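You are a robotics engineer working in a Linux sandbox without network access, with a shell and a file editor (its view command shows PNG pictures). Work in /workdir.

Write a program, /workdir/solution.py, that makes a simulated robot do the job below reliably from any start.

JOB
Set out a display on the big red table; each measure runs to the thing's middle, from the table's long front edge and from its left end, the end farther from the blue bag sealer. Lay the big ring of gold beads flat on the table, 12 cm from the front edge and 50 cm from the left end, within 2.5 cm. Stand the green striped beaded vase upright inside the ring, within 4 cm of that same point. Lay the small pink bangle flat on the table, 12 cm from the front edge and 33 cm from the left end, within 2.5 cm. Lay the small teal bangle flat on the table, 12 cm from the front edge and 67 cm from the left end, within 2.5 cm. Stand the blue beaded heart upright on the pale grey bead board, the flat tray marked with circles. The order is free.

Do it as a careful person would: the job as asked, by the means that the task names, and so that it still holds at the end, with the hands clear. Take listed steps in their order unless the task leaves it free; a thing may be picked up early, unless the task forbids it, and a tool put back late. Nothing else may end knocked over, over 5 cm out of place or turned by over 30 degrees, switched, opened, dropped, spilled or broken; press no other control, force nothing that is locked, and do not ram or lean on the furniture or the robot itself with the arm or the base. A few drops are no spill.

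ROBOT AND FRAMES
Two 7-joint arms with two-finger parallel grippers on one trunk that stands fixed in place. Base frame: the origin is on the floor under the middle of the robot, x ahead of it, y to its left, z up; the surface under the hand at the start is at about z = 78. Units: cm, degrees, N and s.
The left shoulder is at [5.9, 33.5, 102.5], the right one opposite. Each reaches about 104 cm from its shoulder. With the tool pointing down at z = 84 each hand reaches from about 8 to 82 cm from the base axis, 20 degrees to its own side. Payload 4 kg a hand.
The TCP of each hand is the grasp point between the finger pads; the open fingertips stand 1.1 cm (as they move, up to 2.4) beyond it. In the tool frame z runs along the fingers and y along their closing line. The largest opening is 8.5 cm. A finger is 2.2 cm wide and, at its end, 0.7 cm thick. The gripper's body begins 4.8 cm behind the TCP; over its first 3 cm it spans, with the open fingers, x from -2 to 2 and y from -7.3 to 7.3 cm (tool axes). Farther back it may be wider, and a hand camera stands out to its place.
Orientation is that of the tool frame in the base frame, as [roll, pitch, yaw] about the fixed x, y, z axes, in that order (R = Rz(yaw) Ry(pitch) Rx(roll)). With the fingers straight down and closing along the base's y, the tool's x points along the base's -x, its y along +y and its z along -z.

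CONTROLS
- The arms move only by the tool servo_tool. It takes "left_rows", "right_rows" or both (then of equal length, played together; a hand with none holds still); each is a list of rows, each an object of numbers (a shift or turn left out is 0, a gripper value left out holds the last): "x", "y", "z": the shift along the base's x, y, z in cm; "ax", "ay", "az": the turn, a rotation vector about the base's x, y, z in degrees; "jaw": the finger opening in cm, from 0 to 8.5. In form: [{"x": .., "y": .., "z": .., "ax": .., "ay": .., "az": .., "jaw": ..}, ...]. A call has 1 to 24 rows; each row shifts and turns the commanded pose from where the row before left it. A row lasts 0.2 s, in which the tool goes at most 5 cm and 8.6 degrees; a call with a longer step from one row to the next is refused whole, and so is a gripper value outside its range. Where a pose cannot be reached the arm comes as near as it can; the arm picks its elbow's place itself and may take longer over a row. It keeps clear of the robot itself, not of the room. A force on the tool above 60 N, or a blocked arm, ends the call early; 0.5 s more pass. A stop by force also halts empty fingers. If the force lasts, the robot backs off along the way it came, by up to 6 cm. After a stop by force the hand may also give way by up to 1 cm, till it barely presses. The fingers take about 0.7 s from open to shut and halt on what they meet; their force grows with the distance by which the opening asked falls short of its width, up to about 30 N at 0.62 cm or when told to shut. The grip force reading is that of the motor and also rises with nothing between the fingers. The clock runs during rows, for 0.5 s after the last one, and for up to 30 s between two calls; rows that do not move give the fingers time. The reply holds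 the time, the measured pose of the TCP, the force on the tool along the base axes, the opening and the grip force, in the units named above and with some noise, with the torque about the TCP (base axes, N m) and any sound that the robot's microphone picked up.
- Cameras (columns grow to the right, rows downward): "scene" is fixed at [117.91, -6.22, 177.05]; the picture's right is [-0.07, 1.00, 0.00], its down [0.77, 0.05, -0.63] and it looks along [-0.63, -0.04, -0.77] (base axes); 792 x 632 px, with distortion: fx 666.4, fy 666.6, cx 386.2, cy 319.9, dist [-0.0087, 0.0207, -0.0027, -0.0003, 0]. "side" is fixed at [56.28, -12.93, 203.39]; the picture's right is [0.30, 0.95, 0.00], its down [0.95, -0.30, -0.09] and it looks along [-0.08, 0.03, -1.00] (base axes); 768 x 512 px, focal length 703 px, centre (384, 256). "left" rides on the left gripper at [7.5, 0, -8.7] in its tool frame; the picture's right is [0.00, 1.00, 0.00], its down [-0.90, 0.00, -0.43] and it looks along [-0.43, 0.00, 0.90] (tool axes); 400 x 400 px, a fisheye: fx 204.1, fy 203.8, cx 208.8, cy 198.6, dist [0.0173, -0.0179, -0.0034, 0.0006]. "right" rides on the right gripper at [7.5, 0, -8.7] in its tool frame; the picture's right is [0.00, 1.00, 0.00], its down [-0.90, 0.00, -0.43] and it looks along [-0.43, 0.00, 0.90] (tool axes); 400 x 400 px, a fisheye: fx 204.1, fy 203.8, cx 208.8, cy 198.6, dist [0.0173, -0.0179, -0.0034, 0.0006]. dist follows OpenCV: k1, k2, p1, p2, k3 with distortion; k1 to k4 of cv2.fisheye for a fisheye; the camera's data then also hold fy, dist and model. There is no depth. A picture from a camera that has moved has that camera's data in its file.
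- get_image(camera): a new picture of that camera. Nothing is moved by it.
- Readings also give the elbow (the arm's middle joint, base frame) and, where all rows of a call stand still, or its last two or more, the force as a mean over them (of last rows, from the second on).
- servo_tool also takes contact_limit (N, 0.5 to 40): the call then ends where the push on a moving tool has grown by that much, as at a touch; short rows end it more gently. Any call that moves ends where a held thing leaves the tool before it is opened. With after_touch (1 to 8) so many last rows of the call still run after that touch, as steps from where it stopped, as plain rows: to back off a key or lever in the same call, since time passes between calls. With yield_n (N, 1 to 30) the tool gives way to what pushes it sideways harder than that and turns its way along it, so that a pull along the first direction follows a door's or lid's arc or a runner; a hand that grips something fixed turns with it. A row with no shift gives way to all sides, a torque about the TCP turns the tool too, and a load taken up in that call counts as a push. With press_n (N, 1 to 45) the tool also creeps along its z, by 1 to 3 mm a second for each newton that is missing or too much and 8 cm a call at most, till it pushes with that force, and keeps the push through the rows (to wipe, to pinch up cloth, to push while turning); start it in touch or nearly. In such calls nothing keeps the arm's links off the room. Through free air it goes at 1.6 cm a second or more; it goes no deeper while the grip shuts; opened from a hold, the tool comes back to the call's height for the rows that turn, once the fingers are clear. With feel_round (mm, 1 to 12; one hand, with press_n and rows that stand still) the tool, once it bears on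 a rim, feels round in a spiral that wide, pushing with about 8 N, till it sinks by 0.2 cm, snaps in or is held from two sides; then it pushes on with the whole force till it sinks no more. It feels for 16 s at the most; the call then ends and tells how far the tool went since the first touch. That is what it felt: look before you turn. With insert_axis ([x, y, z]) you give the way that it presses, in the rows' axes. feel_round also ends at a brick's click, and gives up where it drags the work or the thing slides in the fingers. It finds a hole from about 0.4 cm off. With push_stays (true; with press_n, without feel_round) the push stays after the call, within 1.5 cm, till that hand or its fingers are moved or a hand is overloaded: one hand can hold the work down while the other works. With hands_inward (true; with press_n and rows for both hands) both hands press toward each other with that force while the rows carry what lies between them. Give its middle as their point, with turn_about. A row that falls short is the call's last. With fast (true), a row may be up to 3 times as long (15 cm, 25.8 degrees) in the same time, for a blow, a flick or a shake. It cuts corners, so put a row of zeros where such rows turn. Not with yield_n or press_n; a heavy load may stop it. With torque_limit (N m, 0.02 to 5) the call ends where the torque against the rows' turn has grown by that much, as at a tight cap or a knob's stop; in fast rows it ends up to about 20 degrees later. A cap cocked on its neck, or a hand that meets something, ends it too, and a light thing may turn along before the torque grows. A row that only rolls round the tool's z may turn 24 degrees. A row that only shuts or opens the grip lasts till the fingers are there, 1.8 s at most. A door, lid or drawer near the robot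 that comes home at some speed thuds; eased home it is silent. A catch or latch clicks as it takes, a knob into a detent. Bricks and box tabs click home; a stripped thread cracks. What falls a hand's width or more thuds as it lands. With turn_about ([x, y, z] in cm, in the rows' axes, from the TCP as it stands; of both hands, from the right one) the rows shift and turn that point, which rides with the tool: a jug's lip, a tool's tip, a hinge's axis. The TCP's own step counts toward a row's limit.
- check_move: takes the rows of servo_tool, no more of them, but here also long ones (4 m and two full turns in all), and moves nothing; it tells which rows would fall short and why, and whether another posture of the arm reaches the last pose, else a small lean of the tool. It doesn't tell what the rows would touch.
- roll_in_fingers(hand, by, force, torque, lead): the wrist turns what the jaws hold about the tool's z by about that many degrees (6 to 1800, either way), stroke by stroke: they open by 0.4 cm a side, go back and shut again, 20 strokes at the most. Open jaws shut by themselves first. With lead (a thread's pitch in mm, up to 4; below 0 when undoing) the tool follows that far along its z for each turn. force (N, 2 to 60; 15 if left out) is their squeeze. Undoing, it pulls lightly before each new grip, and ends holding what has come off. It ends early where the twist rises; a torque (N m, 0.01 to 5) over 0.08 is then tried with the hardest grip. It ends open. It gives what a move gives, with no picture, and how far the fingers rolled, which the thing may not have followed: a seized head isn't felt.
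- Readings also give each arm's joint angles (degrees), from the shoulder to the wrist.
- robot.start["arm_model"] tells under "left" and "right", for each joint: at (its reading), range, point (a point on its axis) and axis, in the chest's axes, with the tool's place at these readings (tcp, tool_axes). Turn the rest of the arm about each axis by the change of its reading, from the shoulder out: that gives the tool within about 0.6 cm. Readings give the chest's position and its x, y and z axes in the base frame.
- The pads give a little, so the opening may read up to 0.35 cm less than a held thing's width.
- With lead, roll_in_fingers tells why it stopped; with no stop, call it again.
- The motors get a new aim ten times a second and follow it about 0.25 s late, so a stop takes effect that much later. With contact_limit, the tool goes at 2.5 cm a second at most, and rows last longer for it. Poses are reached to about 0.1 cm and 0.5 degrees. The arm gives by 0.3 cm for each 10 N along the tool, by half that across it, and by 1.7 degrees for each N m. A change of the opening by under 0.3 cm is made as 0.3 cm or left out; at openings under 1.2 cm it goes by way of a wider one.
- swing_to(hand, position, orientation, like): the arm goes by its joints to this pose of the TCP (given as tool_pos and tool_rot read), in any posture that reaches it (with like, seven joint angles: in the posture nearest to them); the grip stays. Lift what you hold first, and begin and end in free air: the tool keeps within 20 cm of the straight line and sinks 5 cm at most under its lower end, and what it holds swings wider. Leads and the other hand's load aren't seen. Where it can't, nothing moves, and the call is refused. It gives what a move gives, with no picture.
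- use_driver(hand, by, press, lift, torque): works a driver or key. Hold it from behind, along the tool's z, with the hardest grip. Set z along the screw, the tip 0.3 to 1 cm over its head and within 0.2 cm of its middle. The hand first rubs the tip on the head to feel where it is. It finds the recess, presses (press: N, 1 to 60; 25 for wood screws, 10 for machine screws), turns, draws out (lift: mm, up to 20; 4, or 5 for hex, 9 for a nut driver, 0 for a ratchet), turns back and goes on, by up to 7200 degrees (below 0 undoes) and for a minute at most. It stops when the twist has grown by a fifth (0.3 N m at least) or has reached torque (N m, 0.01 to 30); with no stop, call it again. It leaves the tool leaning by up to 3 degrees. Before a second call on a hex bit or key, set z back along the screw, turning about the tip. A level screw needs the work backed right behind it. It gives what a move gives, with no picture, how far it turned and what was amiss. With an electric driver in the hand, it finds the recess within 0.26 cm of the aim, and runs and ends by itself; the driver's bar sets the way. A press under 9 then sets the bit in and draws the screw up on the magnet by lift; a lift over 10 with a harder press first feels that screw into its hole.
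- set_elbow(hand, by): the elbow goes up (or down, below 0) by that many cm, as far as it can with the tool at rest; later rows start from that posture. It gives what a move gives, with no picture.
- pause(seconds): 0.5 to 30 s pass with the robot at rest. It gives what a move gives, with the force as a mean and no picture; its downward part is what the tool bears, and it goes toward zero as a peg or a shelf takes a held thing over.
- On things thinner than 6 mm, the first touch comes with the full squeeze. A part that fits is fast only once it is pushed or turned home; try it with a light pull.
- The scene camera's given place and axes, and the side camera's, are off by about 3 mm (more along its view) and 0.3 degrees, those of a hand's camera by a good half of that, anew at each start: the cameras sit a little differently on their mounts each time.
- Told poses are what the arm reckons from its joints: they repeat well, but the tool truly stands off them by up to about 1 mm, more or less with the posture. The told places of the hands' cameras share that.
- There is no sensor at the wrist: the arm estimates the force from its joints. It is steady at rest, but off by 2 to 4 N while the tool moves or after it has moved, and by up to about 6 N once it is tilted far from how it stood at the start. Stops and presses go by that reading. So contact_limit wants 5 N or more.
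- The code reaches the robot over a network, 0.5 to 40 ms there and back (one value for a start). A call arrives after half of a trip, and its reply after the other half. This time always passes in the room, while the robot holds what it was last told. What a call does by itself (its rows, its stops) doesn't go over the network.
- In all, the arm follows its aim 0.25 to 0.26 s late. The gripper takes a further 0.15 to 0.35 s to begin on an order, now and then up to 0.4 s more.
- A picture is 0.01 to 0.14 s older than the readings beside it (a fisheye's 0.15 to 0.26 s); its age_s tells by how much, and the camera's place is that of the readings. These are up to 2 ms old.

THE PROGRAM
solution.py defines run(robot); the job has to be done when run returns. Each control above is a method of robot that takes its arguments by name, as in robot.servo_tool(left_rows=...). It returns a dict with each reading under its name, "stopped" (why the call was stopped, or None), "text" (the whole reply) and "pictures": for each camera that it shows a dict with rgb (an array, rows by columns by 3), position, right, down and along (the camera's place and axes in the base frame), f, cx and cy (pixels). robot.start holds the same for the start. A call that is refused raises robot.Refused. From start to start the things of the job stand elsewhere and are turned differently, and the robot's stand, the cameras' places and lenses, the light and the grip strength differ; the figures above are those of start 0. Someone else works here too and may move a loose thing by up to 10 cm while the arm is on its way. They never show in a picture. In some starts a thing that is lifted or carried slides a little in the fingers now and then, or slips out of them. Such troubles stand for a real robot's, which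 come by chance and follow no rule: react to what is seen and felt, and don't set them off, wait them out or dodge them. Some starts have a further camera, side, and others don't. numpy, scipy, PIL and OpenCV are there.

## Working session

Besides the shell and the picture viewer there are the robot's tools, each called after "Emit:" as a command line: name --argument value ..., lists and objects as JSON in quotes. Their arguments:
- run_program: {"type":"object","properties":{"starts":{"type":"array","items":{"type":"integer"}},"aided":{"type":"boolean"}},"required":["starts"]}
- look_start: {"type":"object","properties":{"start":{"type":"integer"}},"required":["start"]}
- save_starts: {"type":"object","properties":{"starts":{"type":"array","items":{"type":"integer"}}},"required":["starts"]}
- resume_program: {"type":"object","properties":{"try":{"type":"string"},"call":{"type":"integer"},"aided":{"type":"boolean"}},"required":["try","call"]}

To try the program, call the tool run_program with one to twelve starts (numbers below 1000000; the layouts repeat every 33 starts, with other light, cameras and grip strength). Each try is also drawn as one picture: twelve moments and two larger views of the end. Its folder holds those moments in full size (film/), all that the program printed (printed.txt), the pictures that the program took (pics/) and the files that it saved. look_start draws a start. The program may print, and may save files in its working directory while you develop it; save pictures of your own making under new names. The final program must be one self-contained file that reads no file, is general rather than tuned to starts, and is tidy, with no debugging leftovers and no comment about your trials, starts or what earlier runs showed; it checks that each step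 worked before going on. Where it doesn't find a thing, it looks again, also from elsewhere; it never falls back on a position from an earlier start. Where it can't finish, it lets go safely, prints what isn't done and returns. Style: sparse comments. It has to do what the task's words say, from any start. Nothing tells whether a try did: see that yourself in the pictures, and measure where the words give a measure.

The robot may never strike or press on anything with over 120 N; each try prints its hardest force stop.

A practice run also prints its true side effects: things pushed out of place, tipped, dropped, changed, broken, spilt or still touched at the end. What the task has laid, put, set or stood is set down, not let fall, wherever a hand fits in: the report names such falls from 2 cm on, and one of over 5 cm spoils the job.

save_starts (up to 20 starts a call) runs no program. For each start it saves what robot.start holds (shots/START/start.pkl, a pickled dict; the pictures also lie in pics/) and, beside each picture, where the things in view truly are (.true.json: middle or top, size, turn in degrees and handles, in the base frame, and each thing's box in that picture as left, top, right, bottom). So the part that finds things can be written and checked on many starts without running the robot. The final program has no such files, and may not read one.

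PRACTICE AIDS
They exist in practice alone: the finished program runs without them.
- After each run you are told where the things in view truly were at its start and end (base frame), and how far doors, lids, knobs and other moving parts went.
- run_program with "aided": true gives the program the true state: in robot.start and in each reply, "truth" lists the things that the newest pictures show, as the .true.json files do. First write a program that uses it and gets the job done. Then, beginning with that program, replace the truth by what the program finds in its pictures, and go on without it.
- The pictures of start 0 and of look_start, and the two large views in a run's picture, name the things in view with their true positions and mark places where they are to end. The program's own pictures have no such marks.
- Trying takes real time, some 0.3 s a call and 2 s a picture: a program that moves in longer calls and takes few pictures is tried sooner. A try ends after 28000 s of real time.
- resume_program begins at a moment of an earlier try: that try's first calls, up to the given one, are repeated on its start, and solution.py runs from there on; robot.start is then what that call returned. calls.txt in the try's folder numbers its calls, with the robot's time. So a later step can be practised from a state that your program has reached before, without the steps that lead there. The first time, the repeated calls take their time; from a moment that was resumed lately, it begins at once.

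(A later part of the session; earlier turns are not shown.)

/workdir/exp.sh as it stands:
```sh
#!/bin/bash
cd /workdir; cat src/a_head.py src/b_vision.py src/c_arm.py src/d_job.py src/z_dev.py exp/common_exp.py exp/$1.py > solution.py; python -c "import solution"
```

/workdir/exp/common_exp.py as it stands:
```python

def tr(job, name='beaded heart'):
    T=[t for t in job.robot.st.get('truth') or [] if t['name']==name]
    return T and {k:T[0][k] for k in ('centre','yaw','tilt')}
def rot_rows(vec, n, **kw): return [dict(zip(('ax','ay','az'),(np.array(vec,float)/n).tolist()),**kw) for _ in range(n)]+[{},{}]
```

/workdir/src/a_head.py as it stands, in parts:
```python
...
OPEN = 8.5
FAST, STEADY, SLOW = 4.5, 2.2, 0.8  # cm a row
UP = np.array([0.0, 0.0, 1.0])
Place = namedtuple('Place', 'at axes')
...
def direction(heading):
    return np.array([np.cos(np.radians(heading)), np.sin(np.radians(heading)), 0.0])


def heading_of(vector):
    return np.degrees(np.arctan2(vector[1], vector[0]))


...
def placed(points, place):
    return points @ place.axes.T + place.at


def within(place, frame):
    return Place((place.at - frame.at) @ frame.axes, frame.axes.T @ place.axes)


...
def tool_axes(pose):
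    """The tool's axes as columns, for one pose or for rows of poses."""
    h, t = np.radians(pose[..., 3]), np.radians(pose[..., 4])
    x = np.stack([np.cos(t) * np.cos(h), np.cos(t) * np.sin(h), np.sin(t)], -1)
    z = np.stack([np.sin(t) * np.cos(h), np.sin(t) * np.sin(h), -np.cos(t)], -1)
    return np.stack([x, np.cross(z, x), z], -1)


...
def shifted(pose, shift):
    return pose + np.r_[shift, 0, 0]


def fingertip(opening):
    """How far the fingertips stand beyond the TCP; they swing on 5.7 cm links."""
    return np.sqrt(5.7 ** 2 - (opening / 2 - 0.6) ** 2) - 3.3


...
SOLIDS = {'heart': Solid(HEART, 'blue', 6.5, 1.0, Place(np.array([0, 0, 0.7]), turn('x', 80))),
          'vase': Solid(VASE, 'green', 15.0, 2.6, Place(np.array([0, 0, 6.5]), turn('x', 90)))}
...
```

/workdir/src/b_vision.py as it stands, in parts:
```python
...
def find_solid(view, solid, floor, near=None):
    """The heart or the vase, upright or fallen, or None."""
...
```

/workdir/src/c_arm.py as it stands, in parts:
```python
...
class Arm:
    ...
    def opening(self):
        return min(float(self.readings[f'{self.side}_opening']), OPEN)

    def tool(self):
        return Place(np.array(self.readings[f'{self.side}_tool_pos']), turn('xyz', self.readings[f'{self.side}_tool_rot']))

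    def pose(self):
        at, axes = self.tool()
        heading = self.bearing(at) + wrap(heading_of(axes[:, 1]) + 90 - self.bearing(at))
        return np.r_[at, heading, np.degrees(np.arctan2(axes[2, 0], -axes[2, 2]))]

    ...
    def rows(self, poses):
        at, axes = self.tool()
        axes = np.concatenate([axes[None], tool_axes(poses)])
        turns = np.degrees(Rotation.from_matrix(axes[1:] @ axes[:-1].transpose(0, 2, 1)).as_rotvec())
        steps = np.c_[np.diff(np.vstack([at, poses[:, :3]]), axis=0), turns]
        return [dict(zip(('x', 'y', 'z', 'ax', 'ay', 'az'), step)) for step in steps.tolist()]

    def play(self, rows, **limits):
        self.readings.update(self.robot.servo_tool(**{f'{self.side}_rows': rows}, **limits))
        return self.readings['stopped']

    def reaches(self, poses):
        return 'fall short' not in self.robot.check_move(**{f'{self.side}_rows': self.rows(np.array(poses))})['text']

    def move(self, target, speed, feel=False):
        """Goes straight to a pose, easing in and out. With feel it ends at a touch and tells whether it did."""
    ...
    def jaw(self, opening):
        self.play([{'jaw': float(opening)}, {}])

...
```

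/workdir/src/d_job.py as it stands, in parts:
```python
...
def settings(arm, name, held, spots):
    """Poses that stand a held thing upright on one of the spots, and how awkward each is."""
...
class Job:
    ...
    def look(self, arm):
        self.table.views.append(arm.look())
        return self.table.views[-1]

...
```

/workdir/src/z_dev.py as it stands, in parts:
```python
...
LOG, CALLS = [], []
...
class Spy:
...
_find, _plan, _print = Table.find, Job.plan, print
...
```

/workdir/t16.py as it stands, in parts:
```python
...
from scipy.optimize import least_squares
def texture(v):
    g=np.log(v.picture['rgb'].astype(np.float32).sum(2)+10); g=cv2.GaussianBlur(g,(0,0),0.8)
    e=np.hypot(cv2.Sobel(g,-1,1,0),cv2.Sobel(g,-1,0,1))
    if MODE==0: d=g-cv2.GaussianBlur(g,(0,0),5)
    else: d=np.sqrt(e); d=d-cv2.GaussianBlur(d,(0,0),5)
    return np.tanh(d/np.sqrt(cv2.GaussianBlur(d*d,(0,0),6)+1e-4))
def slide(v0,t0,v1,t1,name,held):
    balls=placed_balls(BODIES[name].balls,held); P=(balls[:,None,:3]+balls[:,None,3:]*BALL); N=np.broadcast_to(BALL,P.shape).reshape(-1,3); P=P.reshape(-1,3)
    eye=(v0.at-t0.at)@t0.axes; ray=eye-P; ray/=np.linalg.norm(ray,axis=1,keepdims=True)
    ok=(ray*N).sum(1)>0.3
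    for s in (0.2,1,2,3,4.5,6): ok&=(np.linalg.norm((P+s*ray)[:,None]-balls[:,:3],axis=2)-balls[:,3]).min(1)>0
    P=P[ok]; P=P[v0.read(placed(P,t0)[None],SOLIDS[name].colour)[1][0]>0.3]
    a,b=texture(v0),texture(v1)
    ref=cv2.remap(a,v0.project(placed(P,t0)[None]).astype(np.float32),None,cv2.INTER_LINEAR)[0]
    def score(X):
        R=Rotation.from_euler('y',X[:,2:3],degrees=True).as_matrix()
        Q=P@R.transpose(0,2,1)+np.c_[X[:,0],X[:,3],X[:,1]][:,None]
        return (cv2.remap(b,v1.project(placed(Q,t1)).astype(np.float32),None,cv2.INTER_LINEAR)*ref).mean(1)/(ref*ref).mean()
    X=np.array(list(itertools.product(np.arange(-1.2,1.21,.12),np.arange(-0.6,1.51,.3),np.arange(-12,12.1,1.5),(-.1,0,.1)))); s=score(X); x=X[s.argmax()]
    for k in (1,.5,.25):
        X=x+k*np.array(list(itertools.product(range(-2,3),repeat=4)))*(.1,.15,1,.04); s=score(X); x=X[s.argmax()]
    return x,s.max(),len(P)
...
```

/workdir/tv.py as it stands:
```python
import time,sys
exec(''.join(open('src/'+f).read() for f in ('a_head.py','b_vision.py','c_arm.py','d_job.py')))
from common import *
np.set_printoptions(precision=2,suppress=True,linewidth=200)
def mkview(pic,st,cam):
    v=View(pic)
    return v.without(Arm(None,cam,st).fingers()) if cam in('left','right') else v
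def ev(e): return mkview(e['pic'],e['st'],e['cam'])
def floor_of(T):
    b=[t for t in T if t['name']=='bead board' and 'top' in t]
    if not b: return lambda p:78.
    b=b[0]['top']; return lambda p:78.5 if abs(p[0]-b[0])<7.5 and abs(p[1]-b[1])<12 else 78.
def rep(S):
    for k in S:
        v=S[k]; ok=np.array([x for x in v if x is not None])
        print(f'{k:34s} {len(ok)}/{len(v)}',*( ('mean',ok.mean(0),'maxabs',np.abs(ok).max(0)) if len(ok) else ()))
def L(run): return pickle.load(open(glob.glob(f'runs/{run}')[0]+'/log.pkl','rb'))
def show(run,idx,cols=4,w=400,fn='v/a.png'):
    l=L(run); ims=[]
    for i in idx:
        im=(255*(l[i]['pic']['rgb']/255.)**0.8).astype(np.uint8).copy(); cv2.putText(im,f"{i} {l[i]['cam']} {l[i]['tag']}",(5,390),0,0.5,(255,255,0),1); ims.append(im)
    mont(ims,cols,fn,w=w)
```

Emit:
run_program --starts '[47]' --aided true

```text
start 47: the program crashed; ended at 57 s after 31 calls; force stops 0; side effects: heart blue tipped; picture: runs/009_start47/film.png
truly, at the start (base frame, cm): bead ring middle [58.0, -15.9, 79.0], turned -15.0 degrees; threading table front edge top [52.5, -4.0, 78.0], turned -90.0 degrees; striped beaded vase middle [52.4, -57.7, 93.4], turned 151.0 degrees; bead bangle middle [75.2, 5.0, 79.1], turned -90.0 degrees; bead bangle middle [75.7, -5.0, 79.1], turned -90.0 degrees; beaded heart middle [47.0, 43.8, 83.4], turned 179.0 degrees; bead board top [75.2, 0.0, 78.5], turned -90.0 degrees; jar lid middle [72.2, -23.5, 87.4], turned -90.0 degrees; beaded duck middle [68.1, 26.5, 81.7], turned -110.0 degrees; thread spool middle [72.2, 19.0, 80.2], turned -90.0 degrees; screw-top jar middle [72.2, -23.5, 82.9], turned -90.0 degrees; bead cup middle [72.2, 35.0, 81.8], turned -90.0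 degrees
truly, at the end (base frame, cm): bead ring middle [58.0, -15.9, 79.0], turned -15.0 degrees; threading table front edge top [52.5, -4.0, 78.0], turned -90.0 degrees; striped beaded vase middle [52.4, -57.7, 93.4], turned 151.0 degrees; bead bangle middle [75.2, 5.0, 79.1], turned -90.0 degrees; bead bangle middle [75.7, -5.0, 79.1], turned -90.0 degrees; beaded heart middle [48.7, 32.2, 80.6], turned -117.0 degrees; bead board top [75.2, 0.0, 78.5], turned -90.0 degrees; beaded duck middle [68.1, 26.5, 81.7], turned -110.0 degrees; bead cup middle [72.2, 35.0, 81.8], turned -90.0 degrees; thread spool middle [72.2, 19.0, 80.2], turned -90.0 degrees; bead cup middle [74.2, 44.0, 81.8], turned -90.0 degrees; bead cup middle [75.2, 53.0, 81.8], turned -90.0 degrees; beading needle middle [82.2, 23.5, 78.9], turned -90.0 degrees; counting scale tare button middle [87.2, 41.4, 81.4], slid to -0.0 (shut 0.0, open 0.2); jar lid middle [72.2, -23.5, 87.4], turned -90.0 degrees; bead board middle [75.2, 0.0, 78.6], turned -90.0 degrees
truly, parts that move: bag sealer time dial turns from 0 (shut) to 180 (open) degrees: 0 at the start, 0 to 0 on the way, 0 at the end; counting scale tare button slides from 0 (shut) to 2 (open) mm: -0 at the start, -0 to -0 on the way, -0 at the end
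Traceback (most recent call last):
  File "solution.py", line 1118, in run
    arm.move(np.r_[48,30,105,0,10],FAST); arm.look(); _print(tr(job))
    ~~~~~~~~^^^^^^^^^^^^^^^^^^^^^^^^^^^^
  File "solution.py", line 533, in move
    stopped = self.play(rows, **({'contact_limit': 6.0} if feel else {}))
  File "solution.py", line 518, in play
    self.readings.update(self.robot.servo_tool(**{f'{self.side}_rows': rows}, **limits))
                         ~~~~~~~~~~~~~~~~~~~~~^^^^^^^^^^^^^^^^^^^^^^^^^^^^^^^^^^^^^^^^^
  File "solution.py", line 1073, in f
    try: r = getattr(s.r, name)(**kw)
             ~~~~~~~~~~~~~~~~~~^^^^^^
Refused: row 1 steps farther than a row can; nothing moved
```

```bash
cd /workdir && cat >> exp/common_exp.py <<'EOF'
from scipy.spatial.transform import Slerp
def path(arm, places, jaws=None, **kw):
    at, axes = arm.tool(); rows=[]
    for i,(a,R) in enumerate(places):
        r=np.degrees(Rotation.from_matrix(R@axes.T).as_rotvec()); rows.append(dict(zip(('x','y','z','ax','ay','az'),np.r_[a-at,r].tolist()))); at,axes=a,R
        if jaws is not None: rows[-1]['jaw']=float(jaws[i])
    return arm.play(rows+[{},{}],**kw)
def goto(arm, at, axes, speed=3.0, **kw):
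    a0,R0=arm.tool(); ang=np.degrees(Rotation.from_matrix(axes@R0.T).magnitude())
    n=int(1.5*max(np.linalg.norm(at-a0),0.6*ang)/speed)+2; s=np.linspace(0,1,n+1)[1:]; s=s*s*(3-2*s)
    Rs=Slerp([0,1],Rotation.from_matrix([R0,axes]))(s).as_matrix(); P=[(a0+(at-a0)*k,R) for k,R in zip(s,Rs)]
    for i in range(0,n,22): st=path(arm,P[i:i+22],**kw)
    return st
def resumed(robot):
    job=Job(Spy(robot))
    for a in job.arms: a.posture='down'
    return job
def snap(job,*cams):
    for c in cams: job.robot.get_image(camera=c)
    _print(tr(job),'o',job.arms[0].opening(),job.arms[0].tool().at,job.arms[0].readings['left_contact_force'])
    pickle.dump(LOG, open('log.pkl', 'wb'))
EOF
cat > exp/e2.py <<'EOF'
def run(robot):
    job=resumed(robot); arm=job.arms[0]; p=np.r_[48,32,100,0,5.]
    goto(arm,p[:3],tool_axes(p)); v=arm.look(); pl=find_solid(v,SOLIDS['heart'],lambda p:78.); _print(pl.at,pl.axes,heading_of(pl.axes[:,2])); snap(job,'scene')
    for tilt in (-5,):
        h=heading_of(pl.axes[:,2]); pose=np.r_[placed(np.array([0,0,2.2]),pl),h,tilt]; pose[2]=78.3+fingertip(6)
        goto(arm,pose[:3]+8*UP,tool_axes(pose)); goto(arm,pose[:3],tool_axes(pose),1.0,contact_limit=6); snap(job,'left')
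        arm.jaw(0); snap(job,'left')
        goto(arm,pose[:3]+2*UP,tool_axes(pose),0.8); snap(job,'left','scene')
EOF
./exp.sh e2; tail -3 runs/009_start47/calls.txt
```

```text
28 53.0 s servo_tool
29 54.5 s servo_tool
30 56.6 s servo_tool
```

Emit:
resume_program --try "runs/009_start47" --call 30 --aided true

```text
start 47: the program ran to its end; ended at 75 s after 12 calls; force stops 0; side effects: heart blue tipped; heart blue is still touched; picture: runs/010_start47/film.png
truly, at the start (base frame, cm): bead ring middle [58.0, -15.9, 79.0], turned -15.0 degrees; threading table front edge top [52.5, -4.0, 78.0], turned -90.0 degrees; striped beaded vase middle [52.4, -57.7, 93.4], turned 151.0 degrees; bead bangle middle [75.2, 5.0, 79.1], turned -90.0 degrees; bead bangle middle [75.7, -5.0, 79.1], turned -90.0 degrees; beaded heart middle [47.0, 43.8, 83.4], turned 179.0 degrees; bead board top [75.2, 0.0, 78.5], turned -90.0 degrees; jar lid middle [72.2, -23.5, 87.4], turned -90.0 degrees; beaded duck middle [68.1, 26.5, 81.7], turned -110.0 degrees; thread spool middle [72.2, 19.0, 80.2], turned -90.0 degrees; screw-top jar middle [72.2, -23.5, 82.9], turned -90.0 degrees; bead cup middle [72.2, 35.0, 81.8], turned -90.0 degrees
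truly, at the end (base frame, cm): bead ring middle [58.0, -15.9, 79.0], turned -15.0 degrees; threading table front edge top [52.5, -4.0, 78.0], turned -90.0 degrees; striped beaded vase middle [52.4, -57.7, 93.4], turned 151.0 degrees; bead bangle middle [75.2, 5.0, 79.1], turned -90.0 degrees; bead bangle middle [75.7, -5.0, 79.1], turned -90.0 degrees; beaded heart middle [48.9, 31.9, 82.5], turned -112.0 degrees; bead board top [75.2, 0.0, 78.5], turned -90.0 degrees; beaded duck middle [68.1, 26.5, 81.7], turned -110.0 degrees; bead cup middle [72.2, 35.0, 81.8], turned -90.0 degrees; thread spool middle [72.2, 19.0, 80.2], turned -90.0 degrees; bead cup middle [74.2, 44.0, 81.8], turned -90.0 degrees; bead cup middle [75.2, 53.0, 81.8], turned -90.0 degrees; beading needle middle [82.2, 23.5, 78.9], turned -90.0 degrees; jar lid middle [72.2, -23.5, 87.4], turned -90.0 degrees; counting scale tare button middle [87.2, 41.4, 81.4], slid to -0.0 (shut 0.0, open 0.2); bag sealer time dial middle [72.1, -33.5, 83.2], turned to 0.0 degrees (shut 0.0, open 180.0)
truly, parts that move: bag sealer time dial turns from 0 (shut) to 180 (open) degrees: 0 at the start, 0 to 0 on the way, 0 at the end; counting scale tare button slides from 0 (shut) to 2 (open) mm: -0 at the start, -0 to -0 on the way, -0 at the end
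[43.94 34.37 78.7 ] [[ 0.45 -0.15  0.88]
 [ 0.89  0.08 -0.45]
 [ 0.    0.98  0.17]] -26.92143189877452
{'centre': [48.7, 32.2, 80.6], 'yaw': -117.0, 'tilt': 82} o 8.48 [ 47.97  32.04 100.  ] [0.6, 2.2, -0.9]
{'centre': [49.0, 32.2, 80.5], 'yaw': -114.0, 'tilt': 81} o 8.48 [45.92 33.38 80.14] [-0.6, 1.3, 0.7]
{'centre': [49.1, 31.9, 80.5], 'yaw': -112.0, 'tilt': 81} o 7.64 [45.94 33.38 80.18] [-0.5, 1.3, 0.8]
{'centre': [48.9, 31.9, 82.5], 'yaw': -112.0, 'tilt': 81} o 7.64 [45.83 33.41 82.12] [1.0, 1.5, -1.4]
```

```bash
cd /workdir && cat > exp/e2.py <<'EOF'
def run(robot):
    job=resumed(robot); arm=job.arms[0]; p=np.r_[48,32,100,0,5.]
    goto(arm,p[:3],tool_axes(p)); v=arm.look(); pl=find_solid(v,SOLIDS['heart'],lambda p:78.); _print(pl.at,heading_of(pl.axes[:,2]),placed(5.45*UP,pl)); snap(job)
    h=heading_of(pl.axes[:,2]); pose=np.r_[placed(np.array([0,0,1.2]),pl),h,-16]; pose[2]=78.2+1.1*np.sin(np.radians(16)); pose=shifted(pose,-fingertip(6.5)*tool_axes(pose)[:,2])
    arm.move(shifted(pose,7*UP),FAST); p2=find_solid(arm.look(),SOLIDS['heart'],lambda p:78.,pl); _print('hover',placed(5.45*UP,p2),heading_of(p2.axes[:,2]))
    arm.move(shifted(pose,3.5*UP),SLOW); p2=find_solid(arm.look(),SOLIDS['heart'],lambda p:78.,pl); _print('half',placed(5.45*UP,p2),heading_of(p2.axes[:,2]))
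    arm.move(pose,SLOW,feel=True); p2=find_solid(arm.look(),SOLIDS['heart'],lambda p:78.,pl); _print('at',placed(5.45*UP,p2),heading_of(p2.axes[:,2])); snap(job)
    arm.jaw(0); snap(job,'left'); held=within(pl,arm.tool()); held=Place(held.at*(1,0,1),held.axes)
    arm.move(shifted(arm.pose(),2.5*UP),SLOW); snap(job,'left')
    poses,c=settings(arm,'heart',held,[np.array([63,18,78.])]); q=poses[c.argmin()]; _print(q,arm.reaches([shifted(q,2.5*UP)]))
    arm.move(shifted(q,2.5*UP),STEADY); snap(job,'left','scene')
    _print(arm.move(shifted(q,-0.5*UP),SLOW,feel=True)); snap(job,'left')
    arm.jaw(arm.opening()+0.7); snap(job); arm.jaw(OPEN); snap(job,'left')
    arm.move(shifted(arm.pose(),-7*direction(q[3])+0.5*UP),STEADY); snap(job,'left','scene')
    arm.move(arm.lookout,FAST); snap(job,'left')
EOF
./exp.sh e2
```

```text
(no output)
```

Emit:
resume_program --try "runs/009_start47" --call 30 --aided true

```text
start 47: the program ran to its end; ended at 100 s after 28 calls; force stops 0; side effects: none; picture: runs/011_start47/film.png
truly, at the start (base frame, cm): bead ring middle [58.0, -15.9, 79.0], turned -15.0 degrees; threading table front edge top [52.5, -4.0, 78.0], turned -90.0 degrees; striped beaded vase middle [52.4, -57.7, 93.4], turned 151.0 degrees; bead bangle middle [75.2, 5.0, 79.1], turned -90.0 degrees; bead bangle middle [75.7, -5.0, 79.1], turned -90.0 degrees; beaded heart middle [47.0, 43.8, 83.4], turned 179.0 degrees; bead board top [75.2, 0.0, 78.5], turned -90.0 degrees; jar lid middle [72.2, -23.5, 87.4], turned -90.0 degrees; beaded duck middle [68.1, 26.5, 81.7], turned -110.0 degrees; thread spool middle [72.2, 19.0, 80.2], turned -90.0 degrees; screw-top jar middle [72.2, -23.5, 82.9], turned -90.0 degrees; bead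 cup middle [72.2, 35.0, 81.8], turned -90.0 degrees
truly, at the end (base frame, cm): bead ring middle [58.0, -15.9, 79.0], turned -15.0 degrees; threading table front edge top [52.5, -4.0, 78.0], turned -90.0 degrees; striped beaded vase middle [52.4, -57.7, 93.4], turned 151.0 degrees; bead bangle middle [75.2, 5.0, 79.1], turned -90.0 degrees; bead bangle middle [75.7, -5.0, 79.1], turned -90.0 degrees; beaded heart middle [62.2, 18.0, 83.4], turned -93.0 degrees; bead board top [75.2, 0.0, 78.5], turned -90.0 degrees; jar lid middle [72.2, -23.5, 87.4], turned -90.0 degrees; bag sealer time dial middle [72.1, -33.5, 83.2], turned to 0.0 degrees (shut 0.0, open 180.0); beaded duck middle [68.1, 26.5, 81.7], turned -110.0 degrees
truly, parts that move: counting scale tare button slides from 0 (shut) to 2 (open) mm: -0 at the start, -0 to -0 on the way, -0 at the end; bag sealer time dial turns from 0 (shut) to 180 (open) degrees: 0 at the start, 0 to 0 on the way, 0 at the end
[43.93 34.35 78.7 ] -26.68907761791638 [48.72 31.94 79.65]
{'centre': [48.7, 32.2, 80.6], 'yaw': -117.0, 'tilt': 82} o 8.48 [ 47.97  32.04 100.  ] [0.6, 2.2, -0.9]
hover [48.72 32.04 79.65] -26.691421003758535
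half [48.74 32.02 79.65] -26.043385092384387
at [48.81 32.04 79.65] -25.85737144881709
{'centre': [48.8, 32.2, 80.6], 'yaw': -117.0, 'tilt': 82} o 8.48 [45.41 33.57 80.22] [0.3, 1.2, 1.0]
{'centre': [48.7, 31.7, 80.6], 'yaw': -113.0, 'tilt': 81} o 7.28 [45.43 33.56 80.26] [0.4, 1.2, 1.1]
{'centre': [48.7, 31.8, 83.0], 'yaw': -113.0, 'tilt': 81} o 7.28 [45.4  33.59 82.67] [0.1, 1.8, -0.6]
[ 61.8   18.33  79.94 -15.19  64.  ] True
{'centre': [62.3, 18.0, 86.3], 'yaw': -94.0, 'tilt': 3} o 7.28 [61.78 18.34 82.45] [0.1, 1.4, -0.2]
False
{'centre': [62.2, 18.0, 83.5], 'yaw': -94.0, 'tilt': 2} o 7.2 [61.78 18.33 79.58] [0.3, 2.0, 3.8]
{'centre': [62.2, 18.0, 83.4], 'yaw': -93.0, 'tilt': 0} o 7.88 [61.84 18.38 79.47] [2.1, 3.0, 3.7]
{'centre': [62.2, 18.0, 83.4], 'yaw': -93.0, 'tilt': 0} o 8.5 [61.82 18.35 79.46] [1.4, 2.7, 0.9]
{'centre': [62.2, 18.0, 83.4], 'yaw': -93.0, 'tilt': 0} o 8.5 [55.06 20.17 79.97] [2.2, 2.4, 0.4]
{'centre': [62.2, 18.0, 83.4], 'yaw': -93.0, 'tilt': 0} o 8.5 [ 45.94  29.96 118.97] [0.5, 2.3, 0.2]
```

```bash
cd /workdir && grep -n "" runs/008_start45/out.txt | sed -n '/PLAN vase/,$p' | grep -v "find\|pic" | cut -c1-175 | sed -n '1,32p'
```

```text
237:   PLAN vase ('right', array([ 46.74, -47.87, 103.7 ,  35.62,  90.  ])) 0.0s
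238:197 servo r t=274 [ 44.06 -11.98 121.03  29.29   7.7 ] o 8.49 F [-0.8, 0.2, 0.3] q [4, 15, -36, 62, 10, 98, -8] take>change_posture>follow 
239:198 swing r t=284 [ 44.02 -11.96 121.    84.4   90.  ] o 8.49 F [-0.1, 3.5, 0.0] q [-17, 18, -2, 114, 97, -97, -47] take>change_posture 
240:200 servo r t=289 [ 36.19 -55.49 115.7   35.9   90.  ] o 8.49 F [1.0, 1.9, -0.6] q [-86, 29, -3, 110, 113, -107, -38] take>follow 
243:202 servo r t=295 [ 36.17 -55.4  103.7   35.4   90.  ] o 8.49 F [0.3, 2.2, -0.1] q [-85, 44, -2, 115, 117, -99, -20] take 
246:204 servo r t=297 [ 36.17 -55.4  103.71  35.5   90.  ] o 8.49 F [0.3, 2.3, -0.1] q [-85, 44, -2, 115, 117, -99, -20] take 
247:205 servo r t=301 [ 41.45 -51.65 103.69  36.    90.  ] o 8.49 F [0.6, 1.6, -1.3] q [-78, 43, -6, 119, 110, -93, -18] take 
250:207 servo r t=303 [ 41.45 -51.62 103.69  35.5   90.  ] o 8.49 F [0.2, 1.5, -1.1] q [-78, 42, -6, 120, 110, -93, -18] take 
251:208 servo r t=307 [ 46.67 -47.93 103.73  35.5   90.  ] o 8.49 F [2.3, 1.4, 0.0] q [-72, 42, -9, 123, 101, -87, -16] take 
252:209 servo r t=309 [ 46.64 -47.92 103.74  35.5   90.  ] o 6.99 F [2.0, 1.5, 0.0] q [-72, 42, -9, 123, 102, -87, -16] take 
254:211 servo r t=311 [ 46.69 -47.89 107.2   35.5   90.  ] o 6.99 F [2.1, 2.4, -5.4] q [-72, 37, -10, 122, 101, -88, -22] take 
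255:213 servo r t=313 [ 46.7  -47.92 110.26  35.5   90.  ] o 6.99 F [1.9, 3.1, -5.3] q [-72, 32, -10, 121, 101, -90, -27] put>follow 
256:214 servo r t=318 [ 51.   -20.78 110.25  67.1   90.  ] o 6.6 F [-0.9, 2.7, -3.5] q [-44, 35, -24, 120, 97, -78, -29] put>follow 
257:215 servo r t=323 [ 47.32   6.23 110.19  98.6   90.  ] o 6.6 F [-1.4, 1.9, -2.9] q [-11, 45, -34, 100, 101, -68, -40] put>follow 
258:216 servo r t=324 [ 47.42   6.33 107.28  99.2   90.  ] o 6.6 F [-1.1, 2.0, -3.6] q [-10, 49, -33, 100, 102, -68, -37] put>follow 
259:218 servo l t=328 [ 28.54   3.37 102.6    9.12  44.9 ] o 8.49 F [0.4, 1.5, 0.5] q [60, 14, -34, 116, 54, 75, -129] put>watch>follow 
263:PRINT watch vase [-0.07 -0.05 -1.14] -1.0566545377714156 0.7501509903031507
264:222 servo l t=333 [ 45.98  30.07 118.99   0.22  10.1 ] o 8.49 F [-0.3, -1.8, -0.4] q [26, 5, 24, 76, -1, 89, -2] put>watch>follow 
265:224 servo r t=334 [ 47.31   6.47 107.21  99.2   90.  ] o 6.6 F [-0.3, 2.7, -2.7] q [-10, 49, -33, 100, 101, -68, -37] put>follow 
266:225 servo r t=335 [ 47.27   6.56 107.24  99.2   90.  ] o 6.6 F [-0.3, 2.9, -2.8] q [-10, 49, -33, 100, 101, -68, -37] put 
267:226 servo r t=338 [ 47.25   6.58 103.88  99.2   90.  ] o 6.6 F [-1.0, 2.2, -2.8] q [-9, 53, -32, 101, 101, -67, -33] put stopped in row 9 (right hand): the force on the to
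268:227 servo r t=339 [ 47.25   6.58 103.9   99.2   90.  ] o 7.35 F [-1.0, 2.1, 1.2] q [-9, 53, -32, 101, 101, -67, -33] put>release 
269:228 servo r t=340 [ 47.25   6.58 103.9   99.2   90.  ] o 8.52 F [-1.0, 2.1, 1.2] q [-9, 53, -32, 101, 101, -67, -33] put>release 
270:229 servo r t=343 [ 49.36  -6.26 103.92  99.2   90.  ] o 8.52 F [-0.7, 3.2, 1.3] q [-21, 52, -27, 98, 113, -80, -37] put>release 
271:231 servo r t=346 [ 44.   -32.03 121.03  57.    90.08] o 8.52 F [-0.8, 3.0, -0.8] q [-63, 15, -16, 120, 103, -98, -45] inspect>change_posture>follow 
272:232 swing r t=357 [ 44.01 -32.03 121.02   2.07   8.2 ] o 8.52 F [-0.1, 0.6, 1.2] q [0, 4, -2, 73, 0, 95, 1] inspect>change_posture 
273:234 servo r t=358 [ 46.03 -29.92 118.96   0.5    9.7 ] o 8.52 F [-1.0, 0.5, 1.8] q [2, 5, -3, 75, 1, 90, -5] inspect>follow 
274:236 servo l t=361 [ 42.26   9.86 118.48 -32.88   5.3 ] o 8.49 F [0.6, 1.5, 0.3] q [39, 13, 10, 67, -2, 95, 2] inspect>follow 
277:239 servo l t=363 [ 46.02  30.   119.04  -0.32   9.6 ] o 8.49 F [0.1, -1.4, 1.3] q [23, 5, 21, 76, -2, 90, -2] survey>follow 
289:245 servo r t=367 [ 41.42 -13.59 100.5   29.22   5.3 ] o 8.52 F [-0.4, 1.8, 1.6] q [16, 13, -15, 101, 4, 62, -3] inspect>follow 
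292:248 servo r t=370 [ 46.01 -30.01 119.     0.     9.6 ] o 8.52 F [-1.0, 1.5, 0.2] q [2, 6, -3, 75, 1, 90, -5] follow 
293:PRINT The display is set out.
```

```bash
cd /workdir && sed -i 's/^def texture/BALL=np.vstack([ellipse(np.cos(e), np.cos(e), np.sin(e), max(int(100*np.cos(e)),3)) for e in np.radians(np.arange(-88, 90, 3.6))])\ndef texture/' t16.py && sed -i 's/np.arange(-1.2,1.21,.12),np.arange(-0.6,1.51,.3),np.arange(-12,12.1,1.5),(-.1,0,.1)/np.arange(-1.2,1.21,.12),np.arange(-0.6,1.51,.3),np.arange(-12,12.1,1.5),(0,)/' t16.py && time python t16.py runs/008_*
```

```text
start40 heart true dc [-0.02 -0.05 -0.04] tilt 0 | [-0.    0.02  0.  ] 0.0 s 0.77 | [-0.05  0.03 -0.01] -0.5 s 0.54 767
start41 heart true dc [ 0.06  0.06 -0.  ] tilt 0 | [-0.07 -0.01  0.  ] 0.0 s 0.77 | [-0.03  0.    0.01] 0.5 s 0.48 760
start44 heart true dc [-0.06  0.06 -0.03] tilt 0 | [-0.09  0.01 -0.08] -0.5 s 0.66 | [-0.06  0.01 -0.08] -0.2 s 0.46 747
start45 heart true dc [-0.02 -0.1  -0.1 ] tilt 2 | [-0.11  0.05 -0.13] -1.0 s 0.72 | [-0.11  0.04 -0.09] -1.0 s 0.53 824
start46 heart true dc [-0.37  0.05 -0.06] tilt 5 | [-0.41 -0.14 -0.02] -7.0 s 0.19 | [ 0.15 -0.01  0.26] -9.8 s 0.16 767
start47 heart true dc [ 0.04  0.03 -0.09] tilt 0 | [-0.01  0.   -0.  ] -0.2 s 0.67 | [-0.01  0.   -0.  ] -0.2 s 0.45 762
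real	0m5.155s
user	0m4.313s
sys	0m1.023s
```

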